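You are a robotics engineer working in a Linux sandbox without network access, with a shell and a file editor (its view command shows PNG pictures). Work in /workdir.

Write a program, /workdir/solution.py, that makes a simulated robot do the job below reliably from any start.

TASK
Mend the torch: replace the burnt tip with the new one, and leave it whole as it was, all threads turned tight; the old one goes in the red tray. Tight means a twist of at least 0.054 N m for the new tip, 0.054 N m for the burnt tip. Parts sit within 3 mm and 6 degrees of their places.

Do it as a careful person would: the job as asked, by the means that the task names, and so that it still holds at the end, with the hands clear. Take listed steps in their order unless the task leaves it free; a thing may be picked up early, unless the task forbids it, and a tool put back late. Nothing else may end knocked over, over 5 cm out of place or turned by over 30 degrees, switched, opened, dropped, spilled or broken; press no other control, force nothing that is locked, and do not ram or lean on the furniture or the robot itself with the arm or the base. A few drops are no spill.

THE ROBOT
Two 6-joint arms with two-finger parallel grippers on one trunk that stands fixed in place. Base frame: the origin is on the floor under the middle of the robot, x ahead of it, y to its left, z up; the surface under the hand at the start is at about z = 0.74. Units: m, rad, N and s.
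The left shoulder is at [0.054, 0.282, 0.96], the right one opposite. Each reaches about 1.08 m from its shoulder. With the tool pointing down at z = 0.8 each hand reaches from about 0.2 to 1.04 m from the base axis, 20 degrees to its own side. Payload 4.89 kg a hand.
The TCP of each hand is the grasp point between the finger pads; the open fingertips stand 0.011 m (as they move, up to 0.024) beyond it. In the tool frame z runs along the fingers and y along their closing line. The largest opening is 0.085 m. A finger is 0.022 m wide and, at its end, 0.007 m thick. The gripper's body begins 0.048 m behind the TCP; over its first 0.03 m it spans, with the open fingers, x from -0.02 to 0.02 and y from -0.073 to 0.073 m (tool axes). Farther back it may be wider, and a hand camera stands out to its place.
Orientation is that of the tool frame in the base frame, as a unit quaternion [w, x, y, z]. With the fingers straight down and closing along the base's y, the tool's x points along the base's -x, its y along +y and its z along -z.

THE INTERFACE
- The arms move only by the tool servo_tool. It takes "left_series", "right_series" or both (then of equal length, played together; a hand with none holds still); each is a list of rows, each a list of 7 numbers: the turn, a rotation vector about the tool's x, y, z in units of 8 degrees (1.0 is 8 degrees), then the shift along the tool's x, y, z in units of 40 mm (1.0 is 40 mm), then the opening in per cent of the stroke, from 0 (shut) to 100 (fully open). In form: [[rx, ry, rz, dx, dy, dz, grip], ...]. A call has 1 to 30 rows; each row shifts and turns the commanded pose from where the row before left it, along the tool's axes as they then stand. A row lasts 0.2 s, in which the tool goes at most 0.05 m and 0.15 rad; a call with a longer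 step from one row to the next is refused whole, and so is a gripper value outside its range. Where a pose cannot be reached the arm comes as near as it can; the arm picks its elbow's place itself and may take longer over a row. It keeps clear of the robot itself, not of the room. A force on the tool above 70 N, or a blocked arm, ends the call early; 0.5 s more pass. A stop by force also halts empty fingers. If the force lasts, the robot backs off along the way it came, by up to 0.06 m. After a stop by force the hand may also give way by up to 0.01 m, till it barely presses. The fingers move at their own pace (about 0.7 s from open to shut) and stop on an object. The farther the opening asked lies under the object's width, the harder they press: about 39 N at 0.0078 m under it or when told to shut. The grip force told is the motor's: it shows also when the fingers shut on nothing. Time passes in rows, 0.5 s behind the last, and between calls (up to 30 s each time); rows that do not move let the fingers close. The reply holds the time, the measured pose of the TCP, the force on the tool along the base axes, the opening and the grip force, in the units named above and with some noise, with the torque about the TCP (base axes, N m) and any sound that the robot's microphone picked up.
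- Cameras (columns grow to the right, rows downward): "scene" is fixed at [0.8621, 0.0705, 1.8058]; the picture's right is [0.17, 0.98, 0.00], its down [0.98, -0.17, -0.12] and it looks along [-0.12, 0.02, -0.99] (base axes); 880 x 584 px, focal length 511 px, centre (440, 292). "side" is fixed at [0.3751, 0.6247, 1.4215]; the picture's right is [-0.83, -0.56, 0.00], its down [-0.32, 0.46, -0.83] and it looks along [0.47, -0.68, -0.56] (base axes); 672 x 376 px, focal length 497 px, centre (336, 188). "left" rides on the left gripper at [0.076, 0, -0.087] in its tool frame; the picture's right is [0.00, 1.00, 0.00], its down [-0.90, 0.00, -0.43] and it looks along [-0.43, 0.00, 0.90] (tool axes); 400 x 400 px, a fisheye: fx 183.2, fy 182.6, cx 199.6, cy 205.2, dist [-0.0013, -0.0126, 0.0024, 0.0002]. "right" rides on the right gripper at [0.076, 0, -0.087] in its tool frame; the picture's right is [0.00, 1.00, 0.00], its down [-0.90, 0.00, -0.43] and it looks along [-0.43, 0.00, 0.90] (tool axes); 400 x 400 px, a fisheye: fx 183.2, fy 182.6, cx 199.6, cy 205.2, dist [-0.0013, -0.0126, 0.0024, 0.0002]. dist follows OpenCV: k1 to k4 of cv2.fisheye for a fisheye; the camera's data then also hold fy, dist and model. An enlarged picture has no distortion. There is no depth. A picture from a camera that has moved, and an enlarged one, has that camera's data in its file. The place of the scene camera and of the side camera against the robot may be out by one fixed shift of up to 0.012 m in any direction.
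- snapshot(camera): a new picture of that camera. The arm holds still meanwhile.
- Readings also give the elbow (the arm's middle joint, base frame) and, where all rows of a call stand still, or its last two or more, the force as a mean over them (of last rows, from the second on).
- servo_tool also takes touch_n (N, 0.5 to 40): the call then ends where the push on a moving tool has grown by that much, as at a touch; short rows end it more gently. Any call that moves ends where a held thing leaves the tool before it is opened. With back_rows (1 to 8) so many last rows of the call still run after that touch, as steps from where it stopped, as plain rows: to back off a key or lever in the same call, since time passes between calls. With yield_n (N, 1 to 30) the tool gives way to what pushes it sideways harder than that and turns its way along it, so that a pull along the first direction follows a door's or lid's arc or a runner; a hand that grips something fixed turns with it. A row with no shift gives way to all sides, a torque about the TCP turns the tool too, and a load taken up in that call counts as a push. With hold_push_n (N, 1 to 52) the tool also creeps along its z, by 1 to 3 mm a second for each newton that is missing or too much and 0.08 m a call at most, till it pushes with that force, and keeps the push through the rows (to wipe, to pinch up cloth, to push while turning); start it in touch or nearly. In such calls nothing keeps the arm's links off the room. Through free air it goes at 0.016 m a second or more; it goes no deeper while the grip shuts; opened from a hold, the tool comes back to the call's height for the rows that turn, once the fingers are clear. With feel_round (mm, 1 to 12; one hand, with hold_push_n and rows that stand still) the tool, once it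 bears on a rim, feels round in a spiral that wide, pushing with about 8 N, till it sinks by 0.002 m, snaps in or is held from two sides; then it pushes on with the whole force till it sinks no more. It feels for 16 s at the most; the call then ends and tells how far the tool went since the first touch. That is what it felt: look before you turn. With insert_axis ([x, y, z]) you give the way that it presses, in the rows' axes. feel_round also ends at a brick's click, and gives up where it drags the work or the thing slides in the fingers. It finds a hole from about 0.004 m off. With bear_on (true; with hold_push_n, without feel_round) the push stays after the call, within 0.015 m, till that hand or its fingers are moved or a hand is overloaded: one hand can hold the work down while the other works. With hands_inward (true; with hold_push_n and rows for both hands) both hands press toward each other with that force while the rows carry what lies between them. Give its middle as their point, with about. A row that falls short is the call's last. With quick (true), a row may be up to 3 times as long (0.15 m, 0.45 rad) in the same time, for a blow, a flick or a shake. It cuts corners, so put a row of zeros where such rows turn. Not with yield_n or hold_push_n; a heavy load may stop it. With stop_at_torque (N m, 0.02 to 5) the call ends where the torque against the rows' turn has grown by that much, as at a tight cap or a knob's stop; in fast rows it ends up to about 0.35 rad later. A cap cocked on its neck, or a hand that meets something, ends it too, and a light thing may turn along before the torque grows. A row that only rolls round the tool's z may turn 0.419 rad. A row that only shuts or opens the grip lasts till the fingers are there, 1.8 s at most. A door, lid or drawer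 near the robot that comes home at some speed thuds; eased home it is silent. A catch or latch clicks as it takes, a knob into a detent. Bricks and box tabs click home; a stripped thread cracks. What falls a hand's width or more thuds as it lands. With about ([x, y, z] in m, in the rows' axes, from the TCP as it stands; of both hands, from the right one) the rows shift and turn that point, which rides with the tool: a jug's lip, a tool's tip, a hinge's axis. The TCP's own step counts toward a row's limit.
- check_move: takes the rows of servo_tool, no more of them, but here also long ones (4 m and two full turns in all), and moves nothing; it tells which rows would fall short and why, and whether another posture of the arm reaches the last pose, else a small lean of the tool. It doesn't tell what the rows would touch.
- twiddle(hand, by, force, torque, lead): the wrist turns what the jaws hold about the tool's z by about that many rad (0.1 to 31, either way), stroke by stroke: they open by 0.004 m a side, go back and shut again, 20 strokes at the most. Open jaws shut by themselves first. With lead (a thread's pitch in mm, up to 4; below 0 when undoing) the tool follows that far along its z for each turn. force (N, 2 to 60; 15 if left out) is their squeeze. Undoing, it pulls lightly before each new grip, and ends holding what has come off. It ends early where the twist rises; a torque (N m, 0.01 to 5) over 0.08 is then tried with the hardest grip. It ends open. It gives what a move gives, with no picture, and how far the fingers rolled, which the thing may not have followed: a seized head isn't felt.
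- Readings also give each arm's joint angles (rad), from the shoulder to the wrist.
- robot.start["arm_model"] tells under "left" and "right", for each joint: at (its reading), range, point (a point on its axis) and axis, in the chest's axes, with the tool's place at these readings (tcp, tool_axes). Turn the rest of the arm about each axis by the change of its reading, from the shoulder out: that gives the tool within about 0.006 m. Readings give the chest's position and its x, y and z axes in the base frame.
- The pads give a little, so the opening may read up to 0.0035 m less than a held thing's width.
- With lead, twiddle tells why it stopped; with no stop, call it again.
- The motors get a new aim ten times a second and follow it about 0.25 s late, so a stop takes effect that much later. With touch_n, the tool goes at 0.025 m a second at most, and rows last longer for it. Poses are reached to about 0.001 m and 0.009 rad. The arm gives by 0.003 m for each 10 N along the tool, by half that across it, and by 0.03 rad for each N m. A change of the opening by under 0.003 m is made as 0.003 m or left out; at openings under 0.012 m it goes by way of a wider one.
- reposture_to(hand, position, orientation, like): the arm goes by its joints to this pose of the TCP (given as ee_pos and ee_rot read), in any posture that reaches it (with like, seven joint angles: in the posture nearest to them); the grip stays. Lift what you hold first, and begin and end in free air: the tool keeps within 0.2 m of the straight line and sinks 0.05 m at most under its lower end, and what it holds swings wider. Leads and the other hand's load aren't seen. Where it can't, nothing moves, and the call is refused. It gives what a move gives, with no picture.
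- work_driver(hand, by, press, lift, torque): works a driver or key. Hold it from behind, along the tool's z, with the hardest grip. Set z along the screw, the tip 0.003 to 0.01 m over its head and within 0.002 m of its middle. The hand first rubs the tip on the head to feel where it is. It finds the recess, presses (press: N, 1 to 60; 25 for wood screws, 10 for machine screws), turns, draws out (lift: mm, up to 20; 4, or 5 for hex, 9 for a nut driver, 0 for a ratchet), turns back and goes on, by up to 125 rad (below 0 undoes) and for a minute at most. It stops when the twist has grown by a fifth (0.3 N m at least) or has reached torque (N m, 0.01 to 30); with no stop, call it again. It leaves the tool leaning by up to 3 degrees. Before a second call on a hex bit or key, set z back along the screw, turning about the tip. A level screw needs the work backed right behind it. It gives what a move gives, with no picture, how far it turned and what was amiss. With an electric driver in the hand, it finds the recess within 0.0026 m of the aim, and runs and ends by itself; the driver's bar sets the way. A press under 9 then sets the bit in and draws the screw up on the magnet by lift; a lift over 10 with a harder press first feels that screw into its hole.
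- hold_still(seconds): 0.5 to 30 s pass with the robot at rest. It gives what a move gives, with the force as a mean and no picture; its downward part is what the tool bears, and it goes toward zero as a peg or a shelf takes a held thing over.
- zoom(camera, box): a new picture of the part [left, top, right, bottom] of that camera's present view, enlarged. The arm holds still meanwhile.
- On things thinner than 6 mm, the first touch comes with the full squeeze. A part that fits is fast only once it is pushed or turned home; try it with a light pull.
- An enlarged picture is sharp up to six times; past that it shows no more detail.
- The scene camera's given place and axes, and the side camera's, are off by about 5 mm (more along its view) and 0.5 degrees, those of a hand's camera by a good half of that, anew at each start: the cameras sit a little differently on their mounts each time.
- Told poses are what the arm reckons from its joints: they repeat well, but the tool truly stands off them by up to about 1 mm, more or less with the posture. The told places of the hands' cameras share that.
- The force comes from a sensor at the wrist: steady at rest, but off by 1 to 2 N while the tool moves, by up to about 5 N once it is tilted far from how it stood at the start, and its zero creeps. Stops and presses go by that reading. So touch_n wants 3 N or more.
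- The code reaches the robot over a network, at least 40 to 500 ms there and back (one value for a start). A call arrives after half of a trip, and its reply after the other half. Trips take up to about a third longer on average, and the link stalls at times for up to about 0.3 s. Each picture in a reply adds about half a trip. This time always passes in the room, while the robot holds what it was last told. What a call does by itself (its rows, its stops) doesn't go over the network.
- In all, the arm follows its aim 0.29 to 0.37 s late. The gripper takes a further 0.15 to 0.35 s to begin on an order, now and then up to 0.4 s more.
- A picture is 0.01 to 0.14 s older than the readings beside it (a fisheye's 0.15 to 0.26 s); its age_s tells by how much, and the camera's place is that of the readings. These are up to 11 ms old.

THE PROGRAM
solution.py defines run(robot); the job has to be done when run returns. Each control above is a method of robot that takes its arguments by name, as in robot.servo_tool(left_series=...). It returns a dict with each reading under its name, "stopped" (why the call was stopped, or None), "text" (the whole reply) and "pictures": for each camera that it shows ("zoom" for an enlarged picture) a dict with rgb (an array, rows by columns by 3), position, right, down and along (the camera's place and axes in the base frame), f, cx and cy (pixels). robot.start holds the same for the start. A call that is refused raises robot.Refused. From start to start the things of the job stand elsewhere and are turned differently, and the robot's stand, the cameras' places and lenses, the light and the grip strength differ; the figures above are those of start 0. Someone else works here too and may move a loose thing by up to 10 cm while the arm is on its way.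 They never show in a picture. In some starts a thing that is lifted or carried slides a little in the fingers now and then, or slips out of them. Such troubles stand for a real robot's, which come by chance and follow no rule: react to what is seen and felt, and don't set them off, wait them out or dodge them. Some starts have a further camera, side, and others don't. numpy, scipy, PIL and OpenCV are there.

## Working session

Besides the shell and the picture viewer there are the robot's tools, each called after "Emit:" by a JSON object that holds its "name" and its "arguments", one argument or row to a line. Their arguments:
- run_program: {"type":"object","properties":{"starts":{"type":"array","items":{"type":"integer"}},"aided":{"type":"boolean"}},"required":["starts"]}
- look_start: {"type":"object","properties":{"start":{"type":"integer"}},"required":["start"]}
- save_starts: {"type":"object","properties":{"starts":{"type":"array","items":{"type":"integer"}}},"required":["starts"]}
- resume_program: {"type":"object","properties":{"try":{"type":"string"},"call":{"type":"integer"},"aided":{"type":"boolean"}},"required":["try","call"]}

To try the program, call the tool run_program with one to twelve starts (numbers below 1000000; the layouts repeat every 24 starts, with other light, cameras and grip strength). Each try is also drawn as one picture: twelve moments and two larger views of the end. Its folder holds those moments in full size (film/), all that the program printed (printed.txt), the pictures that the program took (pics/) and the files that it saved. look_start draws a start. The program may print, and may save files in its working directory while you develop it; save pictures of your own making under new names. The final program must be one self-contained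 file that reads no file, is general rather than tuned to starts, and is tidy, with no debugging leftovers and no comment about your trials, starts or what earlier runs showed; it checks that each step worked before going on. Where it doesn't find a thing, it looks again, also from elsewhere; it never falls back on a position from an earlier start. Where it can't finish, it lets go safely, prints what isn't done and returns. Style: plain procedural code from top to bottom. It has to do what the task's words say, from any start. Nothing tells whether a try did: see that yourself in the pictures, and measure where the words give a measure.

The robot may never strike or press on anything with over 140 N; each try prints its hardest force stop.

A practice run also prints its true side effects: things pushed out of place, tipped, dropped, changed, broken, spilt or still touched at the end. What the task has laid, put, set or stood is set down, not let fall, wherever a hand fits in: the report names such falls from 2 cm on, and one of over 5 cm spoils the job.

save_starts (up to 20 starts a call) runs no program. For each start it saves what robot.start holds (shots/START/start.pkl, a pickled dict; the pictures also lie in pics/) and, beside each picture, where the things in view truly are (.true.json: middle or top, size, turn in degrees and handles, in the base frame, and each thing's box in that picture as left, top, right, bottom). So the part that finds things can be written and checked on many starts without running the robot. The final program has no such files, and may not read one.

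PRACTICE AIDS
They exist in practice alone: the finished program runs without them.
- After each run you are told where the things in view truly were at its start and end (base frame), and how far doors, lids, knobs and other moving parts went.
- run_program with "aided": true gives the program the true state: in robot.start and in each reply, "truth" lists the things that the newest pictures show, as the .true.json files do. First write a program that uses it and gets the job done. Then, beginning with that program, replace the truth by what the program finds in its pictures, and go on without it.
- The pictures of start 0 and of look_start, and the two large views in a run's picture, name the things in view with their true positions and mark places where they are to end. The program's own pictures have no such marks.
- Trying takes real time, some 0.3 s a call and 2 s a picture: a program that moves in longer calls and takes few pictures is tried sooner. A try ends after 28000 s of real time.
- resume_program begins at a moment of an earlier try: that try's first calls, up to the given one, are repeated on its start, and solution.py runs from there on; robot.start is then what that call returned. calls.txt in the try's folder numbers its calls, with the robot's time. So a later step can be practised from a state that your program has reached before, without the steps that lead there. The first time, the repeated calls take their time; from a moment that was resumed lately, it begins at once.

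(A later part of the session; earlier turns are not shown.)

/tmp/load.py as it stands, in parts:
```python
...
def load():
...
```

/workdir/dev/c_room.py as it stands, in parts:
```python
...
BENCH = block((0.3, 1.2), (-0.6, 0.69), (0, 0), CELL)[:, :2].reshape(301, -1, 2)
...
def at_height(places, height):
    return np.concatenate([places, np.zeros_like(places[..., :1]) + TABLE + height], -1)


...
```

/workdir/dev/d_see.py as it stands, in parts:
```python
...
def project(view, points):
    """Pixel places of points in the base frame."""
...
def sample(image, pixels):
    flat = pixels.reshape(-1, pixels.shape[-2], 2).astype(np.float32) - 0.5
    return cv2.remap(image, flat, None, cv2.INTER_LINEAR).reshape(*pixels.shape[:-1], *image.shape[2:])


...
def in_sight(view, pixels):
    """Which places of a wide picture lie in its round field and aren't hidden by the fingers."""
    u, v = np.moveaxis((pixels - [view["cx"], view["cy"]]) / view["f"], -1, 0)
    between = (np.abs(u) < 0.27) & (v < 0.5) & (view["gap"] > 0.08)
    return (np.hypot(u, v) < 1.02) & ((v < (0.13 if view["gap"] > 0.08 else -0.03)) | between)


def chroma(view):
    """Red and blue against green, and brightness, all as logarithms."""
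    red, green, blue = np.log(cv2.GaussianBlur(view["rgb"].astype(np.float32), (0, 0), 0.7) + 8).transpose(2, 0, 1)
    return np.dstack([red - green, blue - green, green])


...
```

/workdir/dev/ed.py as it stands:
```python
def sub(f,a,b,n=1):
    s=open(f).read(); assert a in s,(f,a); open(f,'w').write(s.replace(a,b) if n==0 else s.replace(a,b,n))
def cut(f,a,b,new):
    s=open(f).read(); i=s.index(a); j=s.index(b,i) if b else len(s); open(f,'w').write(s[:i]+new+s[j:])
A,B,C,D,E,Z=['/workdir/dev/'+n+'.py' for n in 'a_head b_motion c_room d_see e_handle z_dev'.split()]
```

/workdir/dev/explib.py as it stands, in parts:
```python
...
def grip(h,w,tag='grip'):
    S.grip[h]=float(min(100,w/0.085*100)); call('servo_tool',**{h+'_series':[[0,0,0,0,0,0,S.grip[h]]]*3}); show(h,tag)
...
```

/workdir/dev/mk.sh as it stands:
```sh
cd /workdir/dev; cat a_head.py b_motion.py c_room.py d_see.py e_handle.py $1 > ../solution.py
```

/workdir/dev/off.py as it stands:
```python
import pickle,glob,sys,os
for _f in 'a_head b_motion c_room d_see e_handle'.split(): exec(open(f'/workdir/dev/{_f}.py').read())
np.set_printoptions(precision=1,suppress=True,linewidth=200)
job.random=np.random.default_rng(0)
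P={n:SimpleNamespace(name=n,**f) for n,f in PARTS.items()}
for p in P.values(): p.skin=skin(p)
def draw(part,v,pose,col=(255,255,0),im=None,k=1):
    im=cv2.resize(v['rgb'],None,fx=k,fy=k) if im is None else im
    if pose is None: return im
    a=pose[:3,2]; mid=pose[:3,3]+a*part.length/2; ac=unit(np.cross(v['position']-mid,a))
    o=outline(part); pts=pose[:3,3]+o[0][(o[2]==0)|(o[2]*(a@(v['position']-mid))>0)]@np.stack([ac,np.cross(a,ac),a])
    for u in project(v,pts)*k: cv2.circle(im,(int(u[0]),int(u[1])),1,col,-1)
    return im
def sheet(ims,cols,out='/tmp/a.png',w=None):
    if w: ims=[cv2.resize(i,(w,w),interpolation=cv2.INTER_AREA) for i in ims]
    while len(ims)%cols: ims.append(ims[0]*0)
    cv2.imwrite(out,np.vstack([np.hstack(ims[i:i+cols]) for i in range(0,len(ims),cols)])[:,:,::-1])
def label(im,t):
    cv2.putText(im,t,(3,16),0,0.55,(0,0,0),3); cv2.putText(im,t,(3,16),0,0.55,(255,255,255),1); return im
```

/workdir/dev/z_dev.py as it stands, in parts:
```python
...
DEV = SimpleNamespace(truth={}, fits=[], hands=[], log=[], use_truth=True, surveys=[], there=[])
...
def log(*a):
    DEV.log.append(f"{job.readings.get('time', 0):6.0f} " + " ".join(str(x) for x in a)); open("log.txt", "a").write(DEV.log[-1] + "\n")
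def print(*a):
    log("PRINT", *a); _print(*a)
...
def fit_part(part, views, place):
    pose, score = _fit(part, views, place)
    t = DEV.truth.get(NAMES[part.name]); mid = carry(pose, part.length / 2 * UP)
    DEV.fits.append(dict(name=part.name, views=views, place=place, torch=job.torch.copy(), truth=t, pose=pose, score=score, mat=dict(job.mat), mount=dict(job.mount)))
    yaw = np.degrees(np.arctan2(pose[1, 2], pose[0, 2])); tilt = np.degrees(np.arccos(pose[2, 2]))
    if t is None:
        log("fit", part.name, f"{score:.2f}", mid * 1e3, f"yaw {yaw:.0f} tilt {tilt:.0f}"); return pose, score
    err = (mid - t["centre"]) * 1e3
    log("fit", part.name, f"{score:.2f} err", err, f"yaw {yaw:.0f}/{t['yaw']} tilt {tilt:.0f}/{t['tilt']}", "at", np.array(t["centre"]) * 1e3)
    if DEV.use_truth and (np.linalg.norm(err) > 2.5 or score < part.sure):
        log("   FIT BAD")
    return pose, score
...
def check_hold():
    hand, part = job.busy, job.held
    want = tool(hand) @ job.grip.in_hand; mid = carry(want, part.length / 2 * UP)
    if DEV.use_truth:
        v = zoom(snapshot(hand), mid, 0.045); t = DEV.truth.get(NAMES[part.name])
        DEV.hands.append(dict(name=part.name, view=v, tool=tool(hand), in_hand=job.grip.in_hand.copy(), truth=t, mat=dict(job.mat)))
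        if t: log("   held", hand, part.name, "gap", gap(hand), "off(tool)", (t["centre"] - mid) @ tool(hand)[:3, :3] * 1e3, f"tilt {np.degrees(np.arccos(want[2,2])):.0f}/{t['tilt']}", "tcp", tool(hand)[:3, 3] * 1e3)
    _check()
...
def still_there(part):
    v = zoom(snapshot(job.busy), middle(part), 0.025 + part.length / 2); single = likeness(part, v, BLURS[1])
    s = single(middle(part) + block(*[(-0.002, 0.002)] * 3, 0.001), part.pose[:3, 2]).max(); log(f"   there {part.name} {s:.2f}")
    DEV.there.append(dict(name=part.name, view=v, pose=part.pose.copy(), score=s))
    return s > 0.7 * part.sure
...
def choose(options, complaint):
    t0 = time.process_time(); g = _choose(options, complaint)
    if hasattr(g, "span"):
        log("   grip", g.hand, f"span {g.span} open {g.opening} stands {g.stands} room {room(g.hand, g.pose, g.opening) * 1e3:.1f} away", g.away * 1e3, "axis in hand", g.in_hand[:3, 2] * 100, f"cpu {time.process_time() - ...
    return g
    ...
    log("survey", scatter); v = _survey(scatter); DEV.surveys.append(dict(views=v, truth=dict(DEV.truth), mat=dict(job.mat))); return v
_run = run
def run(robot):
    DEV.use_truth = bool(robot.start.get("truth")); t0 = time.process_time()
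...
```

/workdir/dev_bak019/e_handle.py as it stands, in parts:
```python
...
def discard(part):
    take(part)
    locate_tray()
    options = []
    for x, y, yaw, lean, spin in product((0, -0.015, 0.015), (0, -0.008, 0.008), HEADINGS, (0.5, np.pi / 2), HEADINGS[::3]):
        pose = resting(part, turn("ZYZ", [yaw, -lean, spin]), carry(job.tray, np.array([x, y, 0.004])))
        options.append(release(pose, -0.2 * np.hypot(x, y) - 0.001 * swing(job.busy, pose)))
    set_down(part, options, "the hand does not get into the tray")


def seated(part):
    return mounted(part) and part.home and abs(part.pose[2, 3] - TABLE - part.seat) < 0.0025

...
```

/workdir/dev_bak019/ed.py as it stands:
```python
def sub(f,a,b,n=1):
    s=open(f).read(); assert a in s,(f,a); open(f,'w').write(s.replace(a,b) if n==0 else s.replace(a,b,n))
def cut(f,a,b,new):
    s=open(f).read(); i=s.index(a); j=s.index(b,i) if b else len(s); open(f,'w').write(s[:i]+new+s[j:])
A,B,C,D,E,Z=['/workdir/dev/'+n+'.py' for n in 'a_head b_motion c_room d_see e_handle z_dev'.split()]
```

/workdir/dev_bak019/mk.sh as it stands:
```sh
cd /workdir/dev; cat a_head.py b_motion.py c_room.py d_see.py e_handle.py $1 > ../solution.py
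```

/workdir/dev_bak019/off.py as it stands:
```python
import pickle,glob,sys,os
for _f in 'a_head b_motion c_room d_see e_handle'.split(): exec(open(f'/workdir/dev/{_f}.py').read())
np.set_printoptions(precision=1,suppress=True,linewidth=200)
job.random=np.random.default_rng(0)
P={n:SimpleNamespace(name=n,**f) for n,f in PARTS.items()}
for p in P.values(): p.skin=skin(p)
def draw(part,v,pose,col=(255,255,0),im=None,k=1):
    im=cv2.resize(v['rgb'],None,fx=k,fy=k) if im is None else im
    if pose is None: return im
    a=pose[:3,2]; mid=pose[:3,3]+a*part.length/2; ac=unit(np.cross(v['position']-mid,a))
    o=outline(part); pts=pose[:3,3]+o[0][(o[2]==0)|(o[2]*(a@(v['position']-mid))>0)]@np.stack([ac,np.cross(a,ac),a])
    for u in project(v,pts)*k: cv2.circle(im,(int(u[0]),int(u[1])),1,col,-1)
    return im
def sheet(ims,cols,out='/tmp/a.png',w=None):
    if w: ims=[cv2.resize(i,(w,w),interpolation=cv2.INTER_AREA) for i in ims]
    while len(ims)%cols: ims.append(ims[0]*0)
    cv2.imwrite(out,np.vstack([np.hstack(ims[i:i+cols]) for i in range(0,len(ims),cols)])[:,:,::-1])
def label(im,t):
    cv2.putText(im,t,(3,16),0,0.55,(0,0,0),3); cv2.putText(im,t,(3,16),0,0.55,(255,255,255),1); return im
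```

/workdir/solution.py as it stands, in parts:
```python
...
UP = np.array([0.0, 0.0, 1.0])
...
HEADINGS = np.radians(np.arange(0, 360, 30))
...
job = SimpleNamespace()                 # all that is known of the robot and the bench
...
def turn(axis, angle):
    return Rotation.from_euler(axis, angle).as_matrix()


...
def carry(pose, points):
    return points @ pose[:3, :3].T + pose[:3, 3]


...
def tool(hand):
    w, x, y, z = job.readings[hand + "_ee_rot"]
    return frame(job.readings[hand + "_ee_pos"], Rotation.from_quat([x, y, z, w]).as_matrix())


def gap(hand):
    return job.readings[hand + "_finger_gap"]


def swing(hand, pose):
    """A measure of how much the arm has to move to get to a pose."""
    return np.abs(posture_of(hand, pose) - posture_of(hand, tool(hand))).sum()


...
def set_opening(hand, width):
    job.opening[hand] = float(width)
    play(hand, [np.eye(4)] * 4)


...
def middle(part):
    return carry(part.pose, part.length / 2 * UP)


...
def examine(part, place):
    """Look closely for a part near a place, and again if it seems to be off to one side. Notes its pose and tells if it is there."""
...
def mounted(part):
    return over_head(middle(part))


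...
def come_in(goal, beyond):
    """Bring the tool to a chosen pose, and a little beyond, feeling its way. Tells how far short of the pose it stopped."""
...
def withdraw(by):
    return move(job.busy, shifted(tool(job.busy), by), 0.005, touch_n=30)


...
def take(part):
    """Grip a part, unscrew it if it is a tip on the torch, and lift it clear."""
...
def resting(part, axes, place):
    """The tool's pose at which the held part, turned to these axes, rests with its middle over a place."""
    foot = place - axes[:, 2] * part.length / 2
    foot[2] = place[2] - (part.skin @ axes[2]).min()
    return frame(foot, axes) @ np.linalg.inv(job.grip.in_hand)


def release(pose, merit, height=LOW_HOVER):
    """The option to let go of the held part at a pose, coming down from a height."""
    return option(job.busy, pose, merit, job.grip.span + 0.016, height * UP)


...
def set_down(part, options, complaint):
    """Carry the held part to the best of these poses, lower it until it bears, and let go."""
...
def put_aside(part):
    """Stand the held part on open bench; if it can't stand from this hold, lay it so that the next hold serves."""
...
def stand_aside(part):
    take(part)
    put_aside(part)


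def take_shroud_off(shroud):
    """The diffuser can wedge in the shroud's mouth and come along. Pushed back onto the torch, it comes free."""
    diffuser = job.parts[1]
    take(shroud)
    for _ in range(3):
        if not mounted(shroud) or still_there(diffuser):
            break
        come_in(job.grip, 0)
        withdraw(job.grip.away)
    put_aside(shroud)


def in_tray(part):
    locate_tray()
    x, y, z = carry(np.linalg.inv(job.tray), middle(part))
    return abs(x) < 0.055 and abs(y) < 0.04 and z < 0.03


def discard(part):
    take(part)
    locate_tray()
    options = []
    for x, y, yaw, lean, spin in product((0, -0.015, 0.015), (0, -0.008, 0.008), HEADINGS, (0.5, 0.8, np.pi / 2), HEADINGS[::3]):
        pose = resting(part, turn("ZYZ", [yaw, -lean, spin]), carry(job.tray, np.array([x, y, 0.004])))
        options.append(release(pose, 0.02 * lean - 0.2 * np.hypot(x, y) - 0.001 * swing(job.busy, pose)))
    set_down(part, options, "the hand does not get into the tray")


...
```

```bash
cd /workdir; cat > /tmp/s.py <<'EOF'
exec(open('/workdir/dev/off.py').read())
ims=[]
for r in ('022_start1','022_start3'):
    for f in pickle.load(open(f'runs/{r}/dev.pkl','rb'))['there']:
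        if f['name']=='diffuser' and f['pose'][2,3]>.8: ims.append(label(draw(P['diffuser'],f['view'],f['pose']),f"{r} {f['score']:.2f}"))
print(len(ims)); sheet(ims,5,w=320)
EOF
python /tmp/s.py; grep -A8 "take shroud" runs/022_start1/log.txt | head -14 | cut -c1-150
```

```text
5
   272 take shroud
   272    grip right span 0.027 open 0.043 stands True room 8.3 away [ 0.  0. 80.] axis in hand [   0.    0. -100.] cpu 0
   279    there shroud 1.13
   290    slide 1.3 score 0.67 bias 0.0
   295    held right shroud gap 0.0269 off(tool) [-0.3 -0.2 -0.1] tilt 0/0 tcp [785.6 -30.2 956.4]
   295    slide 1.0 score 0.63 bias 1.3
   295    there diffuser 0.29
   306    there diffuser 1.18
   306 put_aside shroud
--
   932 take shroud
   932    grip right span 0.027 open 0.043 stands True room 30.0 away [ 0.  0. 80.] axis in hand [   0.   -0. -100.] cpu 0
   941    there shroud 1.01
   954    slide 1.8 score 0.64 bias 0.0
```

View /tmp/a.png

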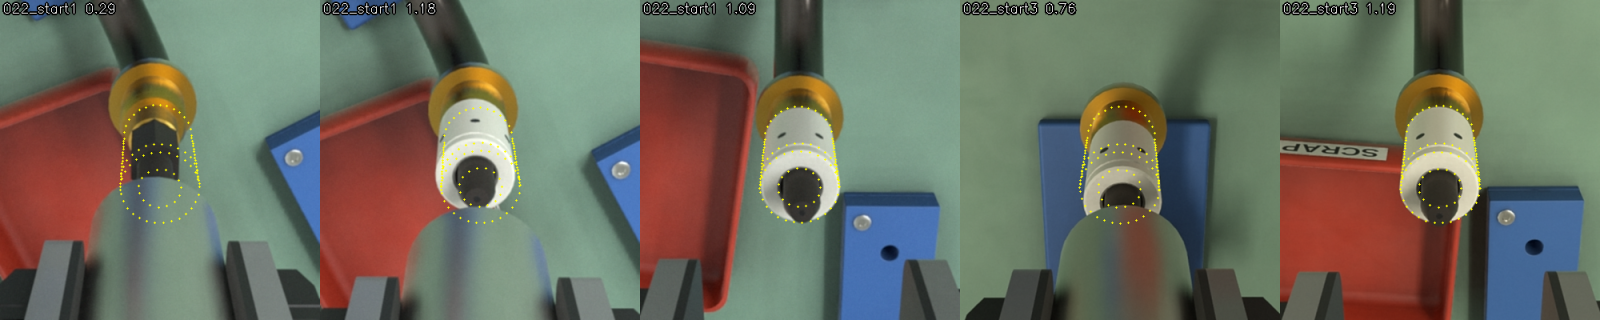

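```bash
cd /workdir; cat > /tmp/e.py <<'EOF'
exec(open('/workdir/dev/ed.py').read())
cut(E,'def take_shroud_off(shroud):','def in_tray','''def take_shroud_off(shroud):
    """The diffuser can catch in the shroud and come along. It comes free when pushed back, or else on the bench."""
    diffuser = job.parts[1]
    take(shroud)
    for _ in range(4):
        if not mounted(shroud) or still_there(diffuser):
            return put_aside(shroud)
        come_in(job.grip, 0)
        withdraw(job.grip.pose[:3, 3] + job.grip.away - tool(job.busy)[:3, 3])
    put_aside(shroud)
    if not examine(diffuser, middle(diffuser)):
        diffuser.pose = shroud.pose
        stand_aside(shroud)


''')
sub(E,'''HEADINGS, (0.5, 0.8, np.pi / 2), HEADINGS[::3]):
        pose = resting(part, turn("ZYZ", [yaw, -lean, spin]), carry(job.tray, np.array([x, y, 0.004])))
        options.append(release(pose, 0.02 * lean - 0.2 * np.hypot(x, y) - 0.001 * swing(job.busy, pose)))
    set_down(part, options, "the hand does not get into the tray")
''','''HEADINGS, (0.5, np.pi / 2), HEADINGS[::3]):
        axes = turn("ZYZ", [yaw, -lean, spin])
        topples_by = 0.03 * np.cos(lean) * axes[:, 2] * [1, 1, 0]
        pose = resting(part, axes, carry(job.tray, np.array([x, y, 0.004])) - topples_by)
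        options.append(release(pose, -0.2 * np.hypot(x, y) - 0.001 * swing(job.busy, pose)))
    set_down(part, options, "the hand does not get into the tray")
    part.pose, part.last = None, job.tray[:3, 3] + 0.01 * UP
''')
sub(Z,'np.arccos(want[2,2])','np.arccos(min(1, want[2,2]))')
sub(Z,'np.arccos(pose[2, 2])','np.arccos(min(1, pose[2, 2]))')
sub(Z,'''_run = run
''','''CHAOS = 0
DEV.drops = []; DEV.rng = None
_play = play
def play(hand, poses, **options):
    if CHAOS and job.held is not None and not options and len(poses) > 9 and job.held.name not in DEV.drops and DEV.rng.random() < CHAOS:
        k = int(len(poses) * DEV.rng.uniform(0.3, 0.9)); _play(hand, poses[:k]); DEV.drops.append(job.held.name)
        log("DROP", job.held.name, tool(hand)[:3, 3] * 1e3); set_opening(hand, gap(hand) + 0.01); set_opening(hand, 0)
        return "the held thing left the tool"
    return _play(hand, poses, **options)
_run = run
''')
sub(Z,'''t0 = time.process_time()
    try:
        _run''','''t0 = time.process_time(); DEV.rng = np.random.default_rng(int(robot.start["pictures"]["scene"]["rgb"].sum()))
    try:
        _run''')
EOF
python /tmp/e.py && sed -i 's/^CHAOS = .*/CHAOS = 0.5/' dev/z_dev.py && sh dev/mk.sh z_dev.py && python -c "import ast;ast.parse(open('/workdir/solution.py').read())"
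```

```text
(no output)
```

Emit:
{"name": "run_program", "arguments": {
  "starts": [11,13,14,15],
  "aided": true
}}

```text
start 11: the program ran to its end; ended at 817 s after 315 calls; force stops 0; side effects: none; picture: runs/023_start11/film.png
truly, at the start (base frame, m): new tip middle [0.759, -0.07, 0.746], turned 94.0 degrees; torch shroud middle [0.835, -0.03, 0.87], turned -90.0 degrees; red tray top [0.895, 0.09, 0.744], turned -90.0 degrees
truly, at the end (base frame, m): gas diffuser middle [0.836, -0.03, 0.87], turned -90.0 degrees; new tip middle [0.69, -0.06, 0.762], turned -89.0 degrees; torch shroud middle [0.797, 0.006, 0.754], turned -103.0 degrees; burnt tip middle [0.835, -0.03, 0.879], turned -90.0 degrees; red tray top [0.895, 0.09, 0.744], turned -90.0 degrees
Trying again: the right arm did not get where it was sent (the held thing left the tool)
Trying again: the right arm did not get where it was sent (the held thing left the tool)
Trying again: the shroud can't be reached
Trying again: the fingers met something on the way to the shroud
Trying again: the fingers met something on the way to the shroud
Trying again: the fingers met something on the way to the shroud
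Trying again: the fingers met something on the way to the shroud
Trying again: the fingers met something on the way to the shroud
Trying again: the fingers met something on the way to the shroud
Trying again: the fingers met something on the way to the shroud
Trying again: the fingers missed the shroud
Stopped: the shroud did not get to its place. Not done: take the shroud off; take the diffuser off; unscrew the burnt tip and lay it in the red tray; screw the new tip in tight; put the diffuser back; put the shroud back

start 13: the program ran to its end; ended at 1346 s after 502 calls; force stops 0; side effects: none; picture: runs/023_start13/film.png
truly, at the start (base frame, m): new tip middle [0.834, 0.003, 0.746], turned 5.0 degrees; torch shroud middle [0.735, 0.02, 0.87], turned -90.0 degrees; red tray top [0.795, 0.14, 0.744], turned -90.0 degrees; round bush middle [0.725, 0.26, 0.759], turned -90.0 degrees; square end piece middle [0.745, 0.345, 0.75], turned -90.0 degrees; round bush middle [0.785, 0.26, 0.759], turned -90.0 degrees; upright square tube middle [0.845, 0.345, 0.785], turned -90.0 degrees; hexagon boss middle [0.845, 0.26, 0.764], turned -90.0 degrees; red tray middle [0.795, 0.14, 0.755], turned -90.0 degrees
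truly, at the end (base frame, m): gas diffuser middle [0.734, 0.02, 0.87], turned -120.0 degrees; new tip middle [0.735, 0.02, 0.879], turned -120.0 degrees; torch shroud middle [0.735, 0.02, 0.87], turned -90.0 degrees; burnt tip middle [0.799, 0.149, 0.75], turned -177.0 degrees; red tray top [0.795, 0.14, 0.744], turned -90.0 degrees
Trying again: the left arm did not get where it was sent (the held thing left the tool)
Trying again: the left arm did not get where it was sent (the held thing left the tool)
Trying again: the left arm did not get where it was sent (the held thing left the tool)
The torch is mended.

start 14: the program ran to its end; ended at 1140 s after 476 calls; force stops 0; side effects: none; picture: runs/023_start14/film.png
truly, at the start (base frame, m): new tip middle [0.698, 0.041, 0.746], turned -50.0 degrees; torch shroud middle [0.785, 0.02, 0.87], turned -90.0 degrees; burnt tip middle [0.785, 0.02, 0.879], turned -90.0 degrees; red tray top [0.845, 0.14, 0.744], turned -90.0 degrees; round bush middle [0.775, 0.26, 0.759], turned -90.0 degrees; square end piece middle [0.795, 0.345, 0.75], turned -90.0 degrees; round bush middle [0.835, 0.26, 0.759], turned -90.0 degrees; upright square tube middle [0.895, 0.345, 0.785], turned -90.0 degrees; hexagon boss middle [0.895, 0.26, 0.764], turned -90.0 degrees; red tray middle [0.845, 0.14, 0.755], turned -90.0 degrees; slotted foot plate middle [0.855, 0.515, 0.758], turned -90.0 degrees
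truly, at the end (base frame, m): new tip middle [0.785, 0.02, 0.879], turned 42.0 degrees; torch shroud middle [0.785, 0.02, 0.87], turned -90.0 degrees; burnt tip middle [0.846, 0.144, 0.75], turned 180.0 degrees; red tray top [0.845, 0.14, 0.744], turned -90.0 degrees
Trying again: the left arm did not get where it was sent (the held thing left the tool)
Trying again: the left arm did not get where it was sent (the held thing left the tool)
Trying again: the left arm did not get where it was sent (the held thing left the tool)
The torch is mended.

start 15: the program ran to its end; ended at 1467 s after 665 calls; force stops 0; side effects: none; picture: runs/023_start15/film.png
truly, at the start (base frame, m): new tip middle [0.722, 0.024, 0.746], turned -148.0 degrees; torch shroud middle [0.835, 0.07, 0.87], turned -90.0 degrees; red tray top [0.895, 0.19, 0.744], turned -90.0 degrees
truly, at the end (base frame, m): new tip middle [0.835, 0.07, 0.879], turned 37.0 degrees; torch shroud middle [0.835, 0.07, 0.869], turned 128.0 degrees; burnt tip middle [0.895, 0.198, 0.75], turned -2.0 degrees; red tray top [0.895, 0.19, 0.744], turned -90.0 degrees
Trying again: the left arm did not get where it was sent (the held thing left the tool)
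Trying again: the left arm did not get where it was sent (the held thing left the tool)
Trying again: the left arm did not get where it was sent (the held thing left the tool)
Trying again: the left arm did not get where it was sent (stopped in row 5 (left hand): the held thing left the tool; the commanded pose is now the measured one)
Trying again: the left arm did not get where it was sent (stopped in row 6 (left hand): the held thing left the tool; the commanded pose is now the measured one)
Trying again: the left arm did not get where it was sent (stopped in row 28 (left hand): the held thing left the tool; the commanded pose is now the measured one)
Trying again: the left arm did not get where it was sent (the held thing left the tool)
Trying again: the right arm did not get where it was sent (stopped in row 29 (right hand): the held thing left the tool; the commanded pose is now the measured one)
The torch is mended.
```

```bash
cd /workdir; grep -v "slide\|there\|^ *[0-9]* take\|^ *[0-9]* put_aside" runs/023_start15/log.txt | cut -c1-150 | sed 's/did not get where it was sent//' | head -120
```

```text
    24 survey 0
   103 head True left moved [-2.5 -2.2] mount [0.2 1.3 3.2] + [-2.   0.1 -0.9] err [-0.5 -0.2]
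   117 fit new tip 0.41 err [-31.8 -45.6   9.6] yaw -126/-154.0 tilt 54/90 at [764. 102. 746.]
   117    FIT BAD
   128 fit new tip 0.15 err [-20.3 -23.7  18.3] yaw 180/-154.0 tilt 0/90 at [764. 102. 746.]
   128    FIT BAD
   128 survey 0
   199 fit new tip 1.00 err [-0.6 -0.3  0.5] yaw -152/-154.0 tilt 90/90 at [764. 102. 746.]
   199    grip left span 0.012 open 0.028 stands True room 13.4 away [ 0.  0. 50.] axis in hand [ 71.1   0.  -70.3] cpu 0
   220    held left new tip gap 0.014 off(tool) [-0.1 -0.2  0.4] tilt 90/90 tcp [757.   98.4 816.5]
   224 DROP new tip [733.8  62.3 815.9]
   228 PRINT Trying again: the left arm  (the held thing left the tool)
   240 fit new tip 0.67 err [ -4.4 -11.5   0.5] yaw -107/-116.0 tilt 90/90 at [767.  97. 746.]
   240    FIT BAD
   252 fit new tip 1.01 err [-0.7 -0.1  0.5] yaw 71/-116.0 tilt 90/90 at [767.  97. 746.]
   252    grip left span 0.012 open 0.029 stands False room 19.2 away [ 0.  0. 50.] axis in hand [78.1  0.  62.4] cpu 0
   274    held left new tip gap 0.014 off(tool) [-0.2 -1.   0.6] tilt 90/90 tcp [759.   78.3 817.6]
   278    held left new tip gap 0.014 off(tool) [-0.1 -0.8  0.9] tilt 90/90 tcp [679.5  43.1 819.8]
   287    held left new tip gap 0.014 off(tool) [ 0.  -0.6  0.9] tilt 90/90 tcp [680.4  43.2 768.8]
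   302 fit new tip 0.96 err [-0.6 -0.1  0.5] yaw 63/-117.0 tilt 90/90 at [690.  61. 746.]
   302    grip left span 0.012 open 0.028 stands True room 20.8 away [ 0.  0. 50.] axis in hand [-71.1  -0.  -70.3] cpu 0
   324    held left new tip gap 0.014 off(tool) [-0.3 -0.1 -0.1] tilt 89/90 tcp [693.1  67.3 817.5]
   334    held left new tip gap 0.0124 off(tool) [-0.4  0.1  2.2] tilt 0/1 tcp [680.1  42.8 820.9]
   342    held left new tip gap 0.0124 off(tool) [-0.2  0.2  2. ] tilt 0/1 tcp [679.3  41.9 770.7]
   358 fit new tip 0.93 err [-0.7 -0.1  0. ] yaw 180/30.0 tilt 0/0 at [690.  61. 762.]
   371 fit shroud 1.22 err [-0.5 -0.3 -0.6] yaw 180/-90.0 tilt 0/0 at [835.  70. 870.]
   371    grip left span 0.027 open 0.043 stands True room 8.3 away [ 0.  0. 80.] axis in hand [  -0.    0. -100.] cpu 0
   389    held left shroud gap 0.0268 off(tool) [ 1.2 -0.8 -0.4] tilt 0/0 tcp [834.4  69.7 957.1]
   395    held left shroud gap 0.0268 off(tool) [ 1.7 -0.4 -0.5] tilt 0/0 tcp [689.8 -60.2 833. ]
   402    held left shroud gap 0.0268 off(tool) [ 1.4 -0.1 -0.9] tilt 0/0 tcp [689.9 -59.8 781.6]
   415 fit shroud 1.16 err [-0.9 -0.2  0.5] yaw -0/-90.0 tilt 0/0 at [691. -59. 774.]
   430 fit diffuser 0.87 err [-0.5 -0.1 -0.3] yaw -0/-90.0 tilt 0/0 at [835.  70. 870.]
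   430    grip left span 0.02 open 0.036 stands True room 8.5 away [ 0.  0. 80.] axis in hand [  -0.    0. -100.] cpu 0
   450    held left diffuser gap 0.0196 off(tool) [ 0.2 -0.2 -0.7] tilt 0/0 tcp [834.9  69.7 962.3]
   456 DROP diffuser [659.6 179.4 951.2]
   459 PRINT Trying again: the left arm  (the held thing left the tool)
   472 fit diffuser 0.77 err [-0.  -0.4  0. ] yaw -0/-89.0 tilt 0/0 at [659. 180. 757.]
   486 fit burnt tip 1.05 err [-0.2 -0.2  0.1] yaw 180/-90.0 tilt 0/0 at [835.  70. 879.]
   497 tray moved [-6.  0.] err [-1. -1.]
   497 discard burnt tip
   497    grip left span 0.012 open 0.028 stands True room 9.2 away [ 0.  0. 80.] axis in hand [   0.   -0. -100.] cpu 0
   645    stop: twiddle it has come off its thread and is still held z 0.902 gap 0.014
   649    held left burnt tip gap 0.014 off(tool) [-0.6 -1.2 -0.4] tilt 0/0 tcp [834.6  68.7 981.6]
   657 DROP burnt tip [773.7 226.9 928.2]
   660 PRINT Trying again: the left arm  (the held thing left the tool)
   676 fit burnt tip 0.35 err [282.7 -48.    2.2] yaw 6/37.0 tilt 83/90 at [507. 287. 746.]
   676    FIT BAD
   676 survey 0
   748 fit burnt tip 1.04 err [-0.3 -0.2  0.5] yaw 127/37.0 tilt 90/90 at [507. 287. 746.]
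   762 tray moved [0. 0.] err [-1. -1.]
   762 discard burnt tip
   762    grip left span 0.012 open 0.028 stands True room 30.0 away [ 0.  0. 50.] axis in hand [-71.1  -0.  -70.3] cpu 0
   792    held left burnt tip gap 0.014 off(tool) [ 0.5 -0.4 -0.9] tilt 90/90 tcp [502.3 292.4 816.3]
   803 tray moved [0. 3.] err [-1.  2.]
   810    held left burnt tip gap 0.014 off(tool) [-0.7 -0.7  0. ] tilt 29/29 tcp [893.3 165.1 831.1]
   817    held left burnt tip gap 0.014 off(tool) [-0.6  0.  -0.1] tilt 29/29 tcp [894.  165.2 781. ]
   832 fit burnt tip 1.06 err [-0.8 -0.4 -0.1] yaw 88/-2.0 tilt 90/90 at [895. 198. 750.]
   844 tray moved [ 0. -3.] err [-1. -1.]
   858 fit new tip 0.96 err [-0.7  0.2  0. ] yaw -0/30.0 tilt 0/0 at [690.  61. 762.]
   858 install new tip
   858    grip left span 0.012 open 0.028 stands True room 30.0 away [ 0.  0. 80.] axis in hand [   0.   -0. -100.] cpu 0
   879    held left new tip gap 0.014 off(tool) [-0.1  0.4  0.9] tilt 0/0 tcp [689.7  61.7 854.9]
   884    held left new tip gap 0.014 off(tool) [-0.   0.8  0.1] tilt 0/0 tcp [834.6  69.4 977.1]
   897    stop: servo_tool stopped in row 5 (left hand): it sank and bears again, or is held from two sides; the commanded pose is now the measured on
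   897    held left new tip gap 0.014 off(tool) [-0.3  0.8  0.7] tilt 1/0 tcp [834.5  69.4 897.7]
  1009    stop: twiddle the twist at the wrist rose to the torque asked for z 0.8937 gap 0.0212
  1024 fit new tip 1.01 err [-0.6 -0.2  0.4] yaw 180/37.0 tilt 0/0 at [835.  70. 879.]
  1035 fit diffuser 0.79 err [-0.3 -0.4  0. ] yaw 180/-89.0 tilt 0/0 at [659. 180. 757.]
  1035 install diffuser
  1035    grip left span 0.02 open 0.036 stands True room 30.0 away [ 0.  0. 80.] axis in hand [  -0.   -0. -100.] cpu 0
  1055    held left diffuser gap 0.0196 off(tool) [-0.1  0.8  0.1] tilt 0/0 tcp [658.2 179.7 850.1]
  1060    held left diffuser gap 0.0196 off(tool) [-0.   0.7 -0.2] tilt 0/0 tcp [834.4  68.6 961.8]
  1078    stop: servo_tool stopped in row 5 (left hand): it sank and bears again, or is held from two sides; the commanded pose is now the measured on
  1078    held left diffuser gap 0.0196 off(tool) [-0.2  0.3  0.2] tilt 1/0 tcp [833.5  70.1 883.2]
  1093 fit diffuser 0.87 err [-0.1 -0.1 -0.3] yaw -0/-89.0 tilt 0/0 at [834.  70. 870.]
  1105 fit shroud 1.10 err [-1.   0.   0.5] yaw 180/-90.0 tilt 0/0 at [691. -59. 774.]
  1105 install shroud
  1105    grip left span 0.027 open 0.043 stands True room 30.0 away [ 0.  0. 80.] axis in hand [   0.   -0. -100.] cpu 0
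  1128    held left shroud gap 0.0268 off(tool) [-0.3  1.2  1. ] tilt 0/0 tcp [690.2 -58.9 862.5]
  1130    stop: servo_tool stopped in row 5 (left hand): the held thing left the tool; the commanded pose is now the measured one z 0.9773 gap 0.0
  1130 PRINT Trying again: the left arm  (stopped in row 5 (left hand): the held thing left the tool; the commanded pose 
  1142 fit shroud 1.15 err [-0.9  0.   0.5] yaw 180/-97.0 tilt 0/0 at [690. -59. 774.]
  1142 install shroud
  1142    grip left span 0.027 open 0.043 stands True room 30.0 away [ 0.  0. 80.] axis in hand [  -0.    0. -100.] cpu 0
  1167    held left shroud gap 0.0268 off(tool) [ 0.6 -1.1  0.4] tilt 0/0 tcp [689.4 -59.1 861.9]
  1169    stop: servo_tool stopped in row 6 (left hand): the held thing left the tool; the commanded pose is now the measured one z 0.9779 gap 0.0
  1169 PRINT Trying again: the left arm  (stopped in row 6 (left hand): the held thing left the tool; the commanded pose 
  1181 fit shroud 1.05 err [-0.5  0.3 -0.5] yaw 91/-180.0 tilt 90/90 at [690. -17. 754.]
  1181 install shroud
  1181    grip left span 0.027 open 0.043 stands True room 30.0 away [ 0.  0. 50.] axis in hand [ 71.1   0.  -70.3] cpu 0
  1205    held left shroud gap 0.026 off(tool) [0.3 0.9 0.3] tilt 90/90 tcp [689.1 -10.3 817.8]
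  1212    stop: servo_tool stopped in row 28 (left hand): the held thing left the tool; the commanded pose is now the measured one z 0.9124 gap 0.0
  1212 PRINT Trying again: the left arm  (stopped in row 28 (left hand): the held thing left the tool; the commanded pose
  1226 fit shroud 0.93 err [-0.9  0.6 -0.5] yaw -108/162.0 tilt 90/90 at [673. -11. 754.]
  1226 install shroud
  1226    grip left span 0.027 open 0.043 stands True room 30.0 away [ 0.  0. 50.] axis in hand [ 71.1   0.  -70.3] cpu 0
  1249    held left shroud gap 0.0268 off(tool) [-0.5 -0.3 -0.3] tilt 90/90 tcp [669.6 -16.4 817.8]
  1255 DROP shroud [672.1   5.9 853.2]
  1259 PRINT Trying again: the left arm  (the held thing left the tool)
  1272 fit shroud 0.56 err [-0.   9.5  8. ] yaw 101/-173.0 tilt 75/90 at [672. -24. 754.]
  1272    FIT BAD
  1282 fit shroud 1.04 err [-0.7 -0.5 -0.5] yaw -83/-173.0 tilt 90/90 at [672. -24. 754.]
  1282 install shroud
  1282    grip right span 0.027 open 0.043 stands True room 13.8 away [ 0.  0. 50.] axis in hand [ 71.1   0.  -70.3] cpu 0
  1318    held right shroud gap 0.026 off(tool) [-0.2  0.3  0.6] tilt 90/90 tcp [672.2 -31.2 817.7]
  1325    stop: servo_tool stopped in row 29 (right hand): the held thing left the tool; the commanded pose is now the measured one z 0.8982 gap 0.0
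  1325 PRINT Trying again: the right arm  (stopped in row 29 (right hand): the held thing left the tool; the commanded po
  1354 fit shroud 1.00 err [-1.1 -0.6 -0.5] yaw 152/-118.0 tilt 90/90 at [649.   0. 754.]
  1354 install shroud
  1354    grip left span 0.027 open 0.043 stands True room 27.3 away [ 0.  0. 50.] axis in hand [ 71.1   0.  -70.3] cpu 0
  1377    held left shroud gap 0.0264 off(tool) [0.1 0.9 0.9] tilt 90/90 tcp [642.2   2.8 817.1]
  1384    held left shroud gap 0.0264 off(tool) [ 0.6 -0.8  0.7] tilt 0/1 tcp [675.7  30.1 832.7]
  1392    held left shroud gap 0.0264 off(tool) [ 0.8 -0.5  0.3] tilt 0/0 tcp [675.8  30.5 781.4]
  1408 fit shroud 1.17 err [-0.6 -0.1  0.5] yaw -0/128.0 tilt 0/0 at [691.  31. 774.]
  1408 install shroud
  1408    grip left span 0.027 open 0.043 stands True room 30.0 away [ 0.  0. 80.] axis in hand [  -0.    0. -100.] cpu 0
  1430    held left shroud gap 0.0268 off(tool) [0.5 0.1 0.4] tilt 0/0 tcp [690.5  30.8 861.9]
  1435    held left shroud gap 0.0268 off(tool) [ 0.1 -0.3  0.5] tilt 0/0 tcp [834.   69.7 957. ]
  1442    stop: servo_tool stopped in row 5 (left hand): it sank and bears again, or is held from two sides; the commanded pose is now the measured on
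  1442    held left shroud gap 0.0268 off(tool) [ 0.7 -0.5  0.7] tilt 0/0 tcp [834.7  69.2 877.2]
```

```bash
cd /workdir; grep -v "slide\|^ *[0-9]* take\|^ *[0-9]* put_aside" runs/023_start11/log.txt | cut -c1-170 | tail -52
```

```text
   396 DROP shroud [761.2  14.8 975.8]
   400 PRINT Trying again: the right arm did not get where it was sent (the held thing left the tool)
   415 fit shroud 0.29 err [-15.1  20.7  -0.5] yaw -119/-103.0 tilt 90/90 at [797.   6. 754.]
   415    FIT BAD
   415 survey 0
   493 fit shroud 0.87 err [ 42.7 549.3   5.9] yaw -4/-103.0 tilt 79/90 at [797.   6. 754.]
   493    FIT BAD
   493 PRINT Trying again: the shroud can't be reached
   519 fit shroud 0.79 err [ 24.5 525.8   3.5] yaw -92/-103.0 tilt 83/90 at [797.   6. 754.]
   519    FIT BAD
   534 fit shroud 0.79 err [ 22.9 525.2  11.4] yaw -91/-103.0 tilt 68/90 at [797.   6. 754.]
   534    FIT BAD
   534    grip left span 0.027 open 0.043 stands False room 4.8 away [ 0.  0. 50.] axis in hand [-97.7  -0.  -21.2] cpu 3
   547    there shroud 0.93
   557 PRINT Trying again: the fingers met something on the way to the shroud
   569 fit shroud 0.87 err [ 22.4 525.7  -0.5] yaw -90/-103.0 tilt 90/90 at [797.   6. 754.]
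   569    FIT BAD
   569    grip left span 0.027 open 0.055 stands False room 16.9 away [ 0.  0. 50.] axis in hand [-97.6  -0.   21.8] cpu 2
   581    there shroud 0.85
   588 PRINT Trying again: the fingers met something on the way to the shroud
   603 fit shroud 0.88 err [ 21.9 525.8  -0.5] yaw -90/-103.0 tilt 90/90 at [797.   6. 754.]
   603    FIT BAD
   603    grip left span 0.027 open 0.052 stands False room 13.1 away [ 0.  0. 50.] axis in hand [-97.7  -0.   21.4] cpu 2
   614    there shroud 0.95
   621 PRINT Trying again: the fingers met something on the way to the shroud
   635 fit shroud 0.83 err [ 24.1 525.9  -0.5] yaw -91/-103.0 tilt 90/90 at [797.   6. 754.]
   635    FIT BAD
   635    grip left span 0.027 open 0.054 stands False room 13.5 away [ 0.  0. 50.] axis in hand [-97.8  -0.   20.7] cpu 2
   648    there shroud 0.79
   659 PRINT Trying again: the fingers met something on the way to the shroud
   673 fit shroud 0.88 err [ 21.5 525.9  -0.5] yaw -90/-103.0 tilt 90/90 at [797.   6. 754.]
   673    FIT BAD
   673    grip left span 0.027 open 0.055 stands False room 16.2 away [ 0.  0. 50.] axis in hand [-99.7  -0.    8.1] cpu 2
   685    there shroud 0.85
   692 PRINT Trying again: the fingers met something on the way to the shroud
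   706 fit shroud 0.84 err [ 24.  525.9  -0.5] yaw -92/-103.0 tilt 90/90 at [797.   6. 754.]
   706    FIT BAD
   706    grip left span 0.027 open 0.053 stands False room 7.0 away [ 0.  0. 50.] axis in hand [-99.8  -0.    6.8] cpu 4
   720    there shroud 0.99
   726 PRINT Trying again: the fingers met something on the way to the shroud
   740 fit shroud 0.84 err [ 21.8 525.7  -0.5] yaw -91/-103.0 tilt 90/90 at [797.   6. 754.]
   740    FIT BAD
   740    grip left span 0.027 open 0.055 stands False room 12.6 away [ 0.  0. 50.] axis in hand [-96.4  -0.   26.5] cpu 4
   753    there shroud 0.88
   760 PRINT Trying again: the fingers met something on the way to the shroud
   774 fit shroud 0.88 err [ 21.8 526.   -0.5] yaw -90/-103.0 tilt 90/90 at [797.   6. 754.]
   774    FIT BAD
   774    grip left span 0.027 open 0.052 stands False room 13.9 away [ 0.  0. 50.] axis in hand [-97.9  -0.   20.6] cpu 3
   788    there shroud 0.89
   804 PRINT Trying again: the fingers missed the shroud
   810 PRINT Stopped: the shroud did not get to its place. Not done: take the shroud off; take the diffuser off; unscrew the burnt tip and lay it in the red tray; screw t
   817 end cpu 122
```

```bash
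cd /workdir; cat > /tmp/ch.py <<'EOF'
exec(open('/workdir/dev/off.py').read())
def change_map(views, firsts, height):
    total, count = 0, 0
    for view in views:
        first = min(firsts, key=lambda old: np.linalg.norm(old["position"] - view["position"]))
        pixels = [project(each, at_height(BENCH, height)) for each in (view, first)]
        now, then = (sample(chroma(each), p) for each, p in zip((view, first), pixels))
        seen = in_sight(view, pixels[0]) & in_sight(first, pixels[1])
        d = now - then; d -= np.median(d[seen], 0)
        total, count = total + seen * np.clip(np.linalg.norm(d * [2, 2, 1], axis=-1) - 0.08, 0, 0.3), count + seen
    return (total / np.maximum(count, 2)).astype(np.float32)
ims=[]
for r in sys.argv[1:]:
    S=pickle.load(open(f'runs/{r}/dev.pkl','rb'))['surveys']
    for s in S[1:]:
        m=change_map(s['views'],S[0]['views'],0.012); sc=cv2.GaussianBlur(m,(0,0),2)
        peaks=(sc==ndimage.maximum_filter(sc,15))&(sc>0.02); o=np.argsort(-sc[peaks])
        print(r,[(tuple((b*1e3).round().astype(int).tolist()),round(float(v),3)) for b,v in zip(BENCH[peaks][o][:8],sc[peaks][o])])
        ims.append(label(np.dstack([np.clip(m[::-1,::-1]*1200,0,255).astype(np.uint8)]*3).copy(),r))
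sheet(ims,3)
EOF
python /tmp/ch.py 023_start11 023_start15 023_start13 023_start14 020_start9 020_start6; grep -h -A2 "survey" runs/023_start1[134]/log.txt | grep "fit" | cut -c1-140
```

```text
023_start11 [((762, -72), 0.271), ((615, -78), 0.271), ((915, 366), 0.109), ((888, 366), 0.105), ((774, -600), 0.083), ((720, -600), 0.069), ((807, 465), 0.053), ((690, -600), 0.045)]
023_start11 [((801, 12), 0.299), ((762, -72), 0.269), ((693, -60), 0.249), ((912, 369), 0.138), ((876, 375), 0.116), ((849, -84), 0.106), ((1026, 27), 0.073), ((684, -600), 0.066)]
023_start15 [((771, 105), 0.262), ((729, 27), 0.249), ((948, 228), 0.164), ((894, 312), 0.134), ((828, 540), 0.127), ((933, 462), 0.121), ((855, 243), 0.12), ((714, -537), 0.114)]
023_start15 [((663, 183), 0.26), ((708, -54), 0.257), ((693, 63), 0.256), ((513, 282), 0.251), ((729, 27), 0.248), ((849, 147), 0.155), ((948, 201), 0.15), ((840, 93), 0.147)]
023_start13 [((831, 3), 0.276), ((681, -54), 0.267), ((786, 432), 0.11), ((816, 417), 0.092), ((789, 258), 0.072), ((849, 132), 0.069), ((750, 174), 0.068), ((654, -600), 0.062)]
023_start13 [((831, 3), 0.279), ((687, 78), 0.277), ((570, 0), 0.254), ((573, -117), 0.243), ((600, 345), 0.236), ((819, 417), 0.12), ((786, 78), 0.073), ((849, 138), 0.073)]
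023_start14 [((699, 42), 0.261), ((654, -24), 0.254), ((879, 414), 0.111), ((840, 417), 0.099), ((804, 117), 0.097), ((804, 147), 0.094), ((897, 177), 0.086), ((696, -570), 0.085)]
023_start14 [((741, 48), 0.262), ((552, 264), 0.258), ((699, 42), 0.253), ((633, -30), 0.246), ((606, 90), 0.231), ((840, 423), 0.129), ((771, 507), 0.112), ((897, 96), 0.109)]
020_start9 [((888, 132), 0.282), ((825, 123), 0.222), ((927, 306), 0.125), ((861, 303), 0.11), ((741, -576), 0.093), ((903, 513), 0.069), ((921, 180), 0.068), ((831, 357), 0.065)]
020_start6 [((642, 78), 0.258), ((879, -30), 0.239), ((855, 246), 0.132), ((888, 468), 0.122), ((828, 462), 0.12), ((828, 309), 0.12), ((894, 309), 0.115), ((948, 222), 0.115)]
   142 fit new tip 1.05 err [ 1.9 -0.1  0.5] yaw 95/94.0 tilt 90/90 at [759. -70. 746.]
   276 fit new tip 1.05 err [1.9 0.2 0.5] yaw 108/99.0 tilt 90/90 at [613. -79. 746.]
   493 fit shroud 0.87 err [ 42.7 549.3   5.9] yaw -4/-103.0 tilt 79/90 at [797.   6. 754.]
   135 fit new tip 1.02 err [0.5 0.1 0.5] yaw 5/5.0 tilt 90/90 at [834.   3. 746.]
   274 fit new tip 1.00 err [-0.2 -0.5  0.1] yaw 179/-111.0 tilt 102/103 at [680. -57. 748.]
   858 fit burnt tip 0.96 err [-0.5  0.1  0.5] yaw -76/14.0 tilt 90/90 at [601. 345. 746.]
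   116 fit new tip 0.98 err [0.3 0.1 0.5] yaw -51/-50.0 tilt 90/90 at [698.  41. 746.]
   288 fit new tip 0.98 err [-0.3 -0.1  0.5] yaw -112/-22.0 tilt 90/90 at [651. -28. 746.]
   733 fit burnt tip 1.07 err [ 0.3 -0.4  0.5] yaw -154/-65.0 tilt 90/90 at [548. 268. 746.]
```

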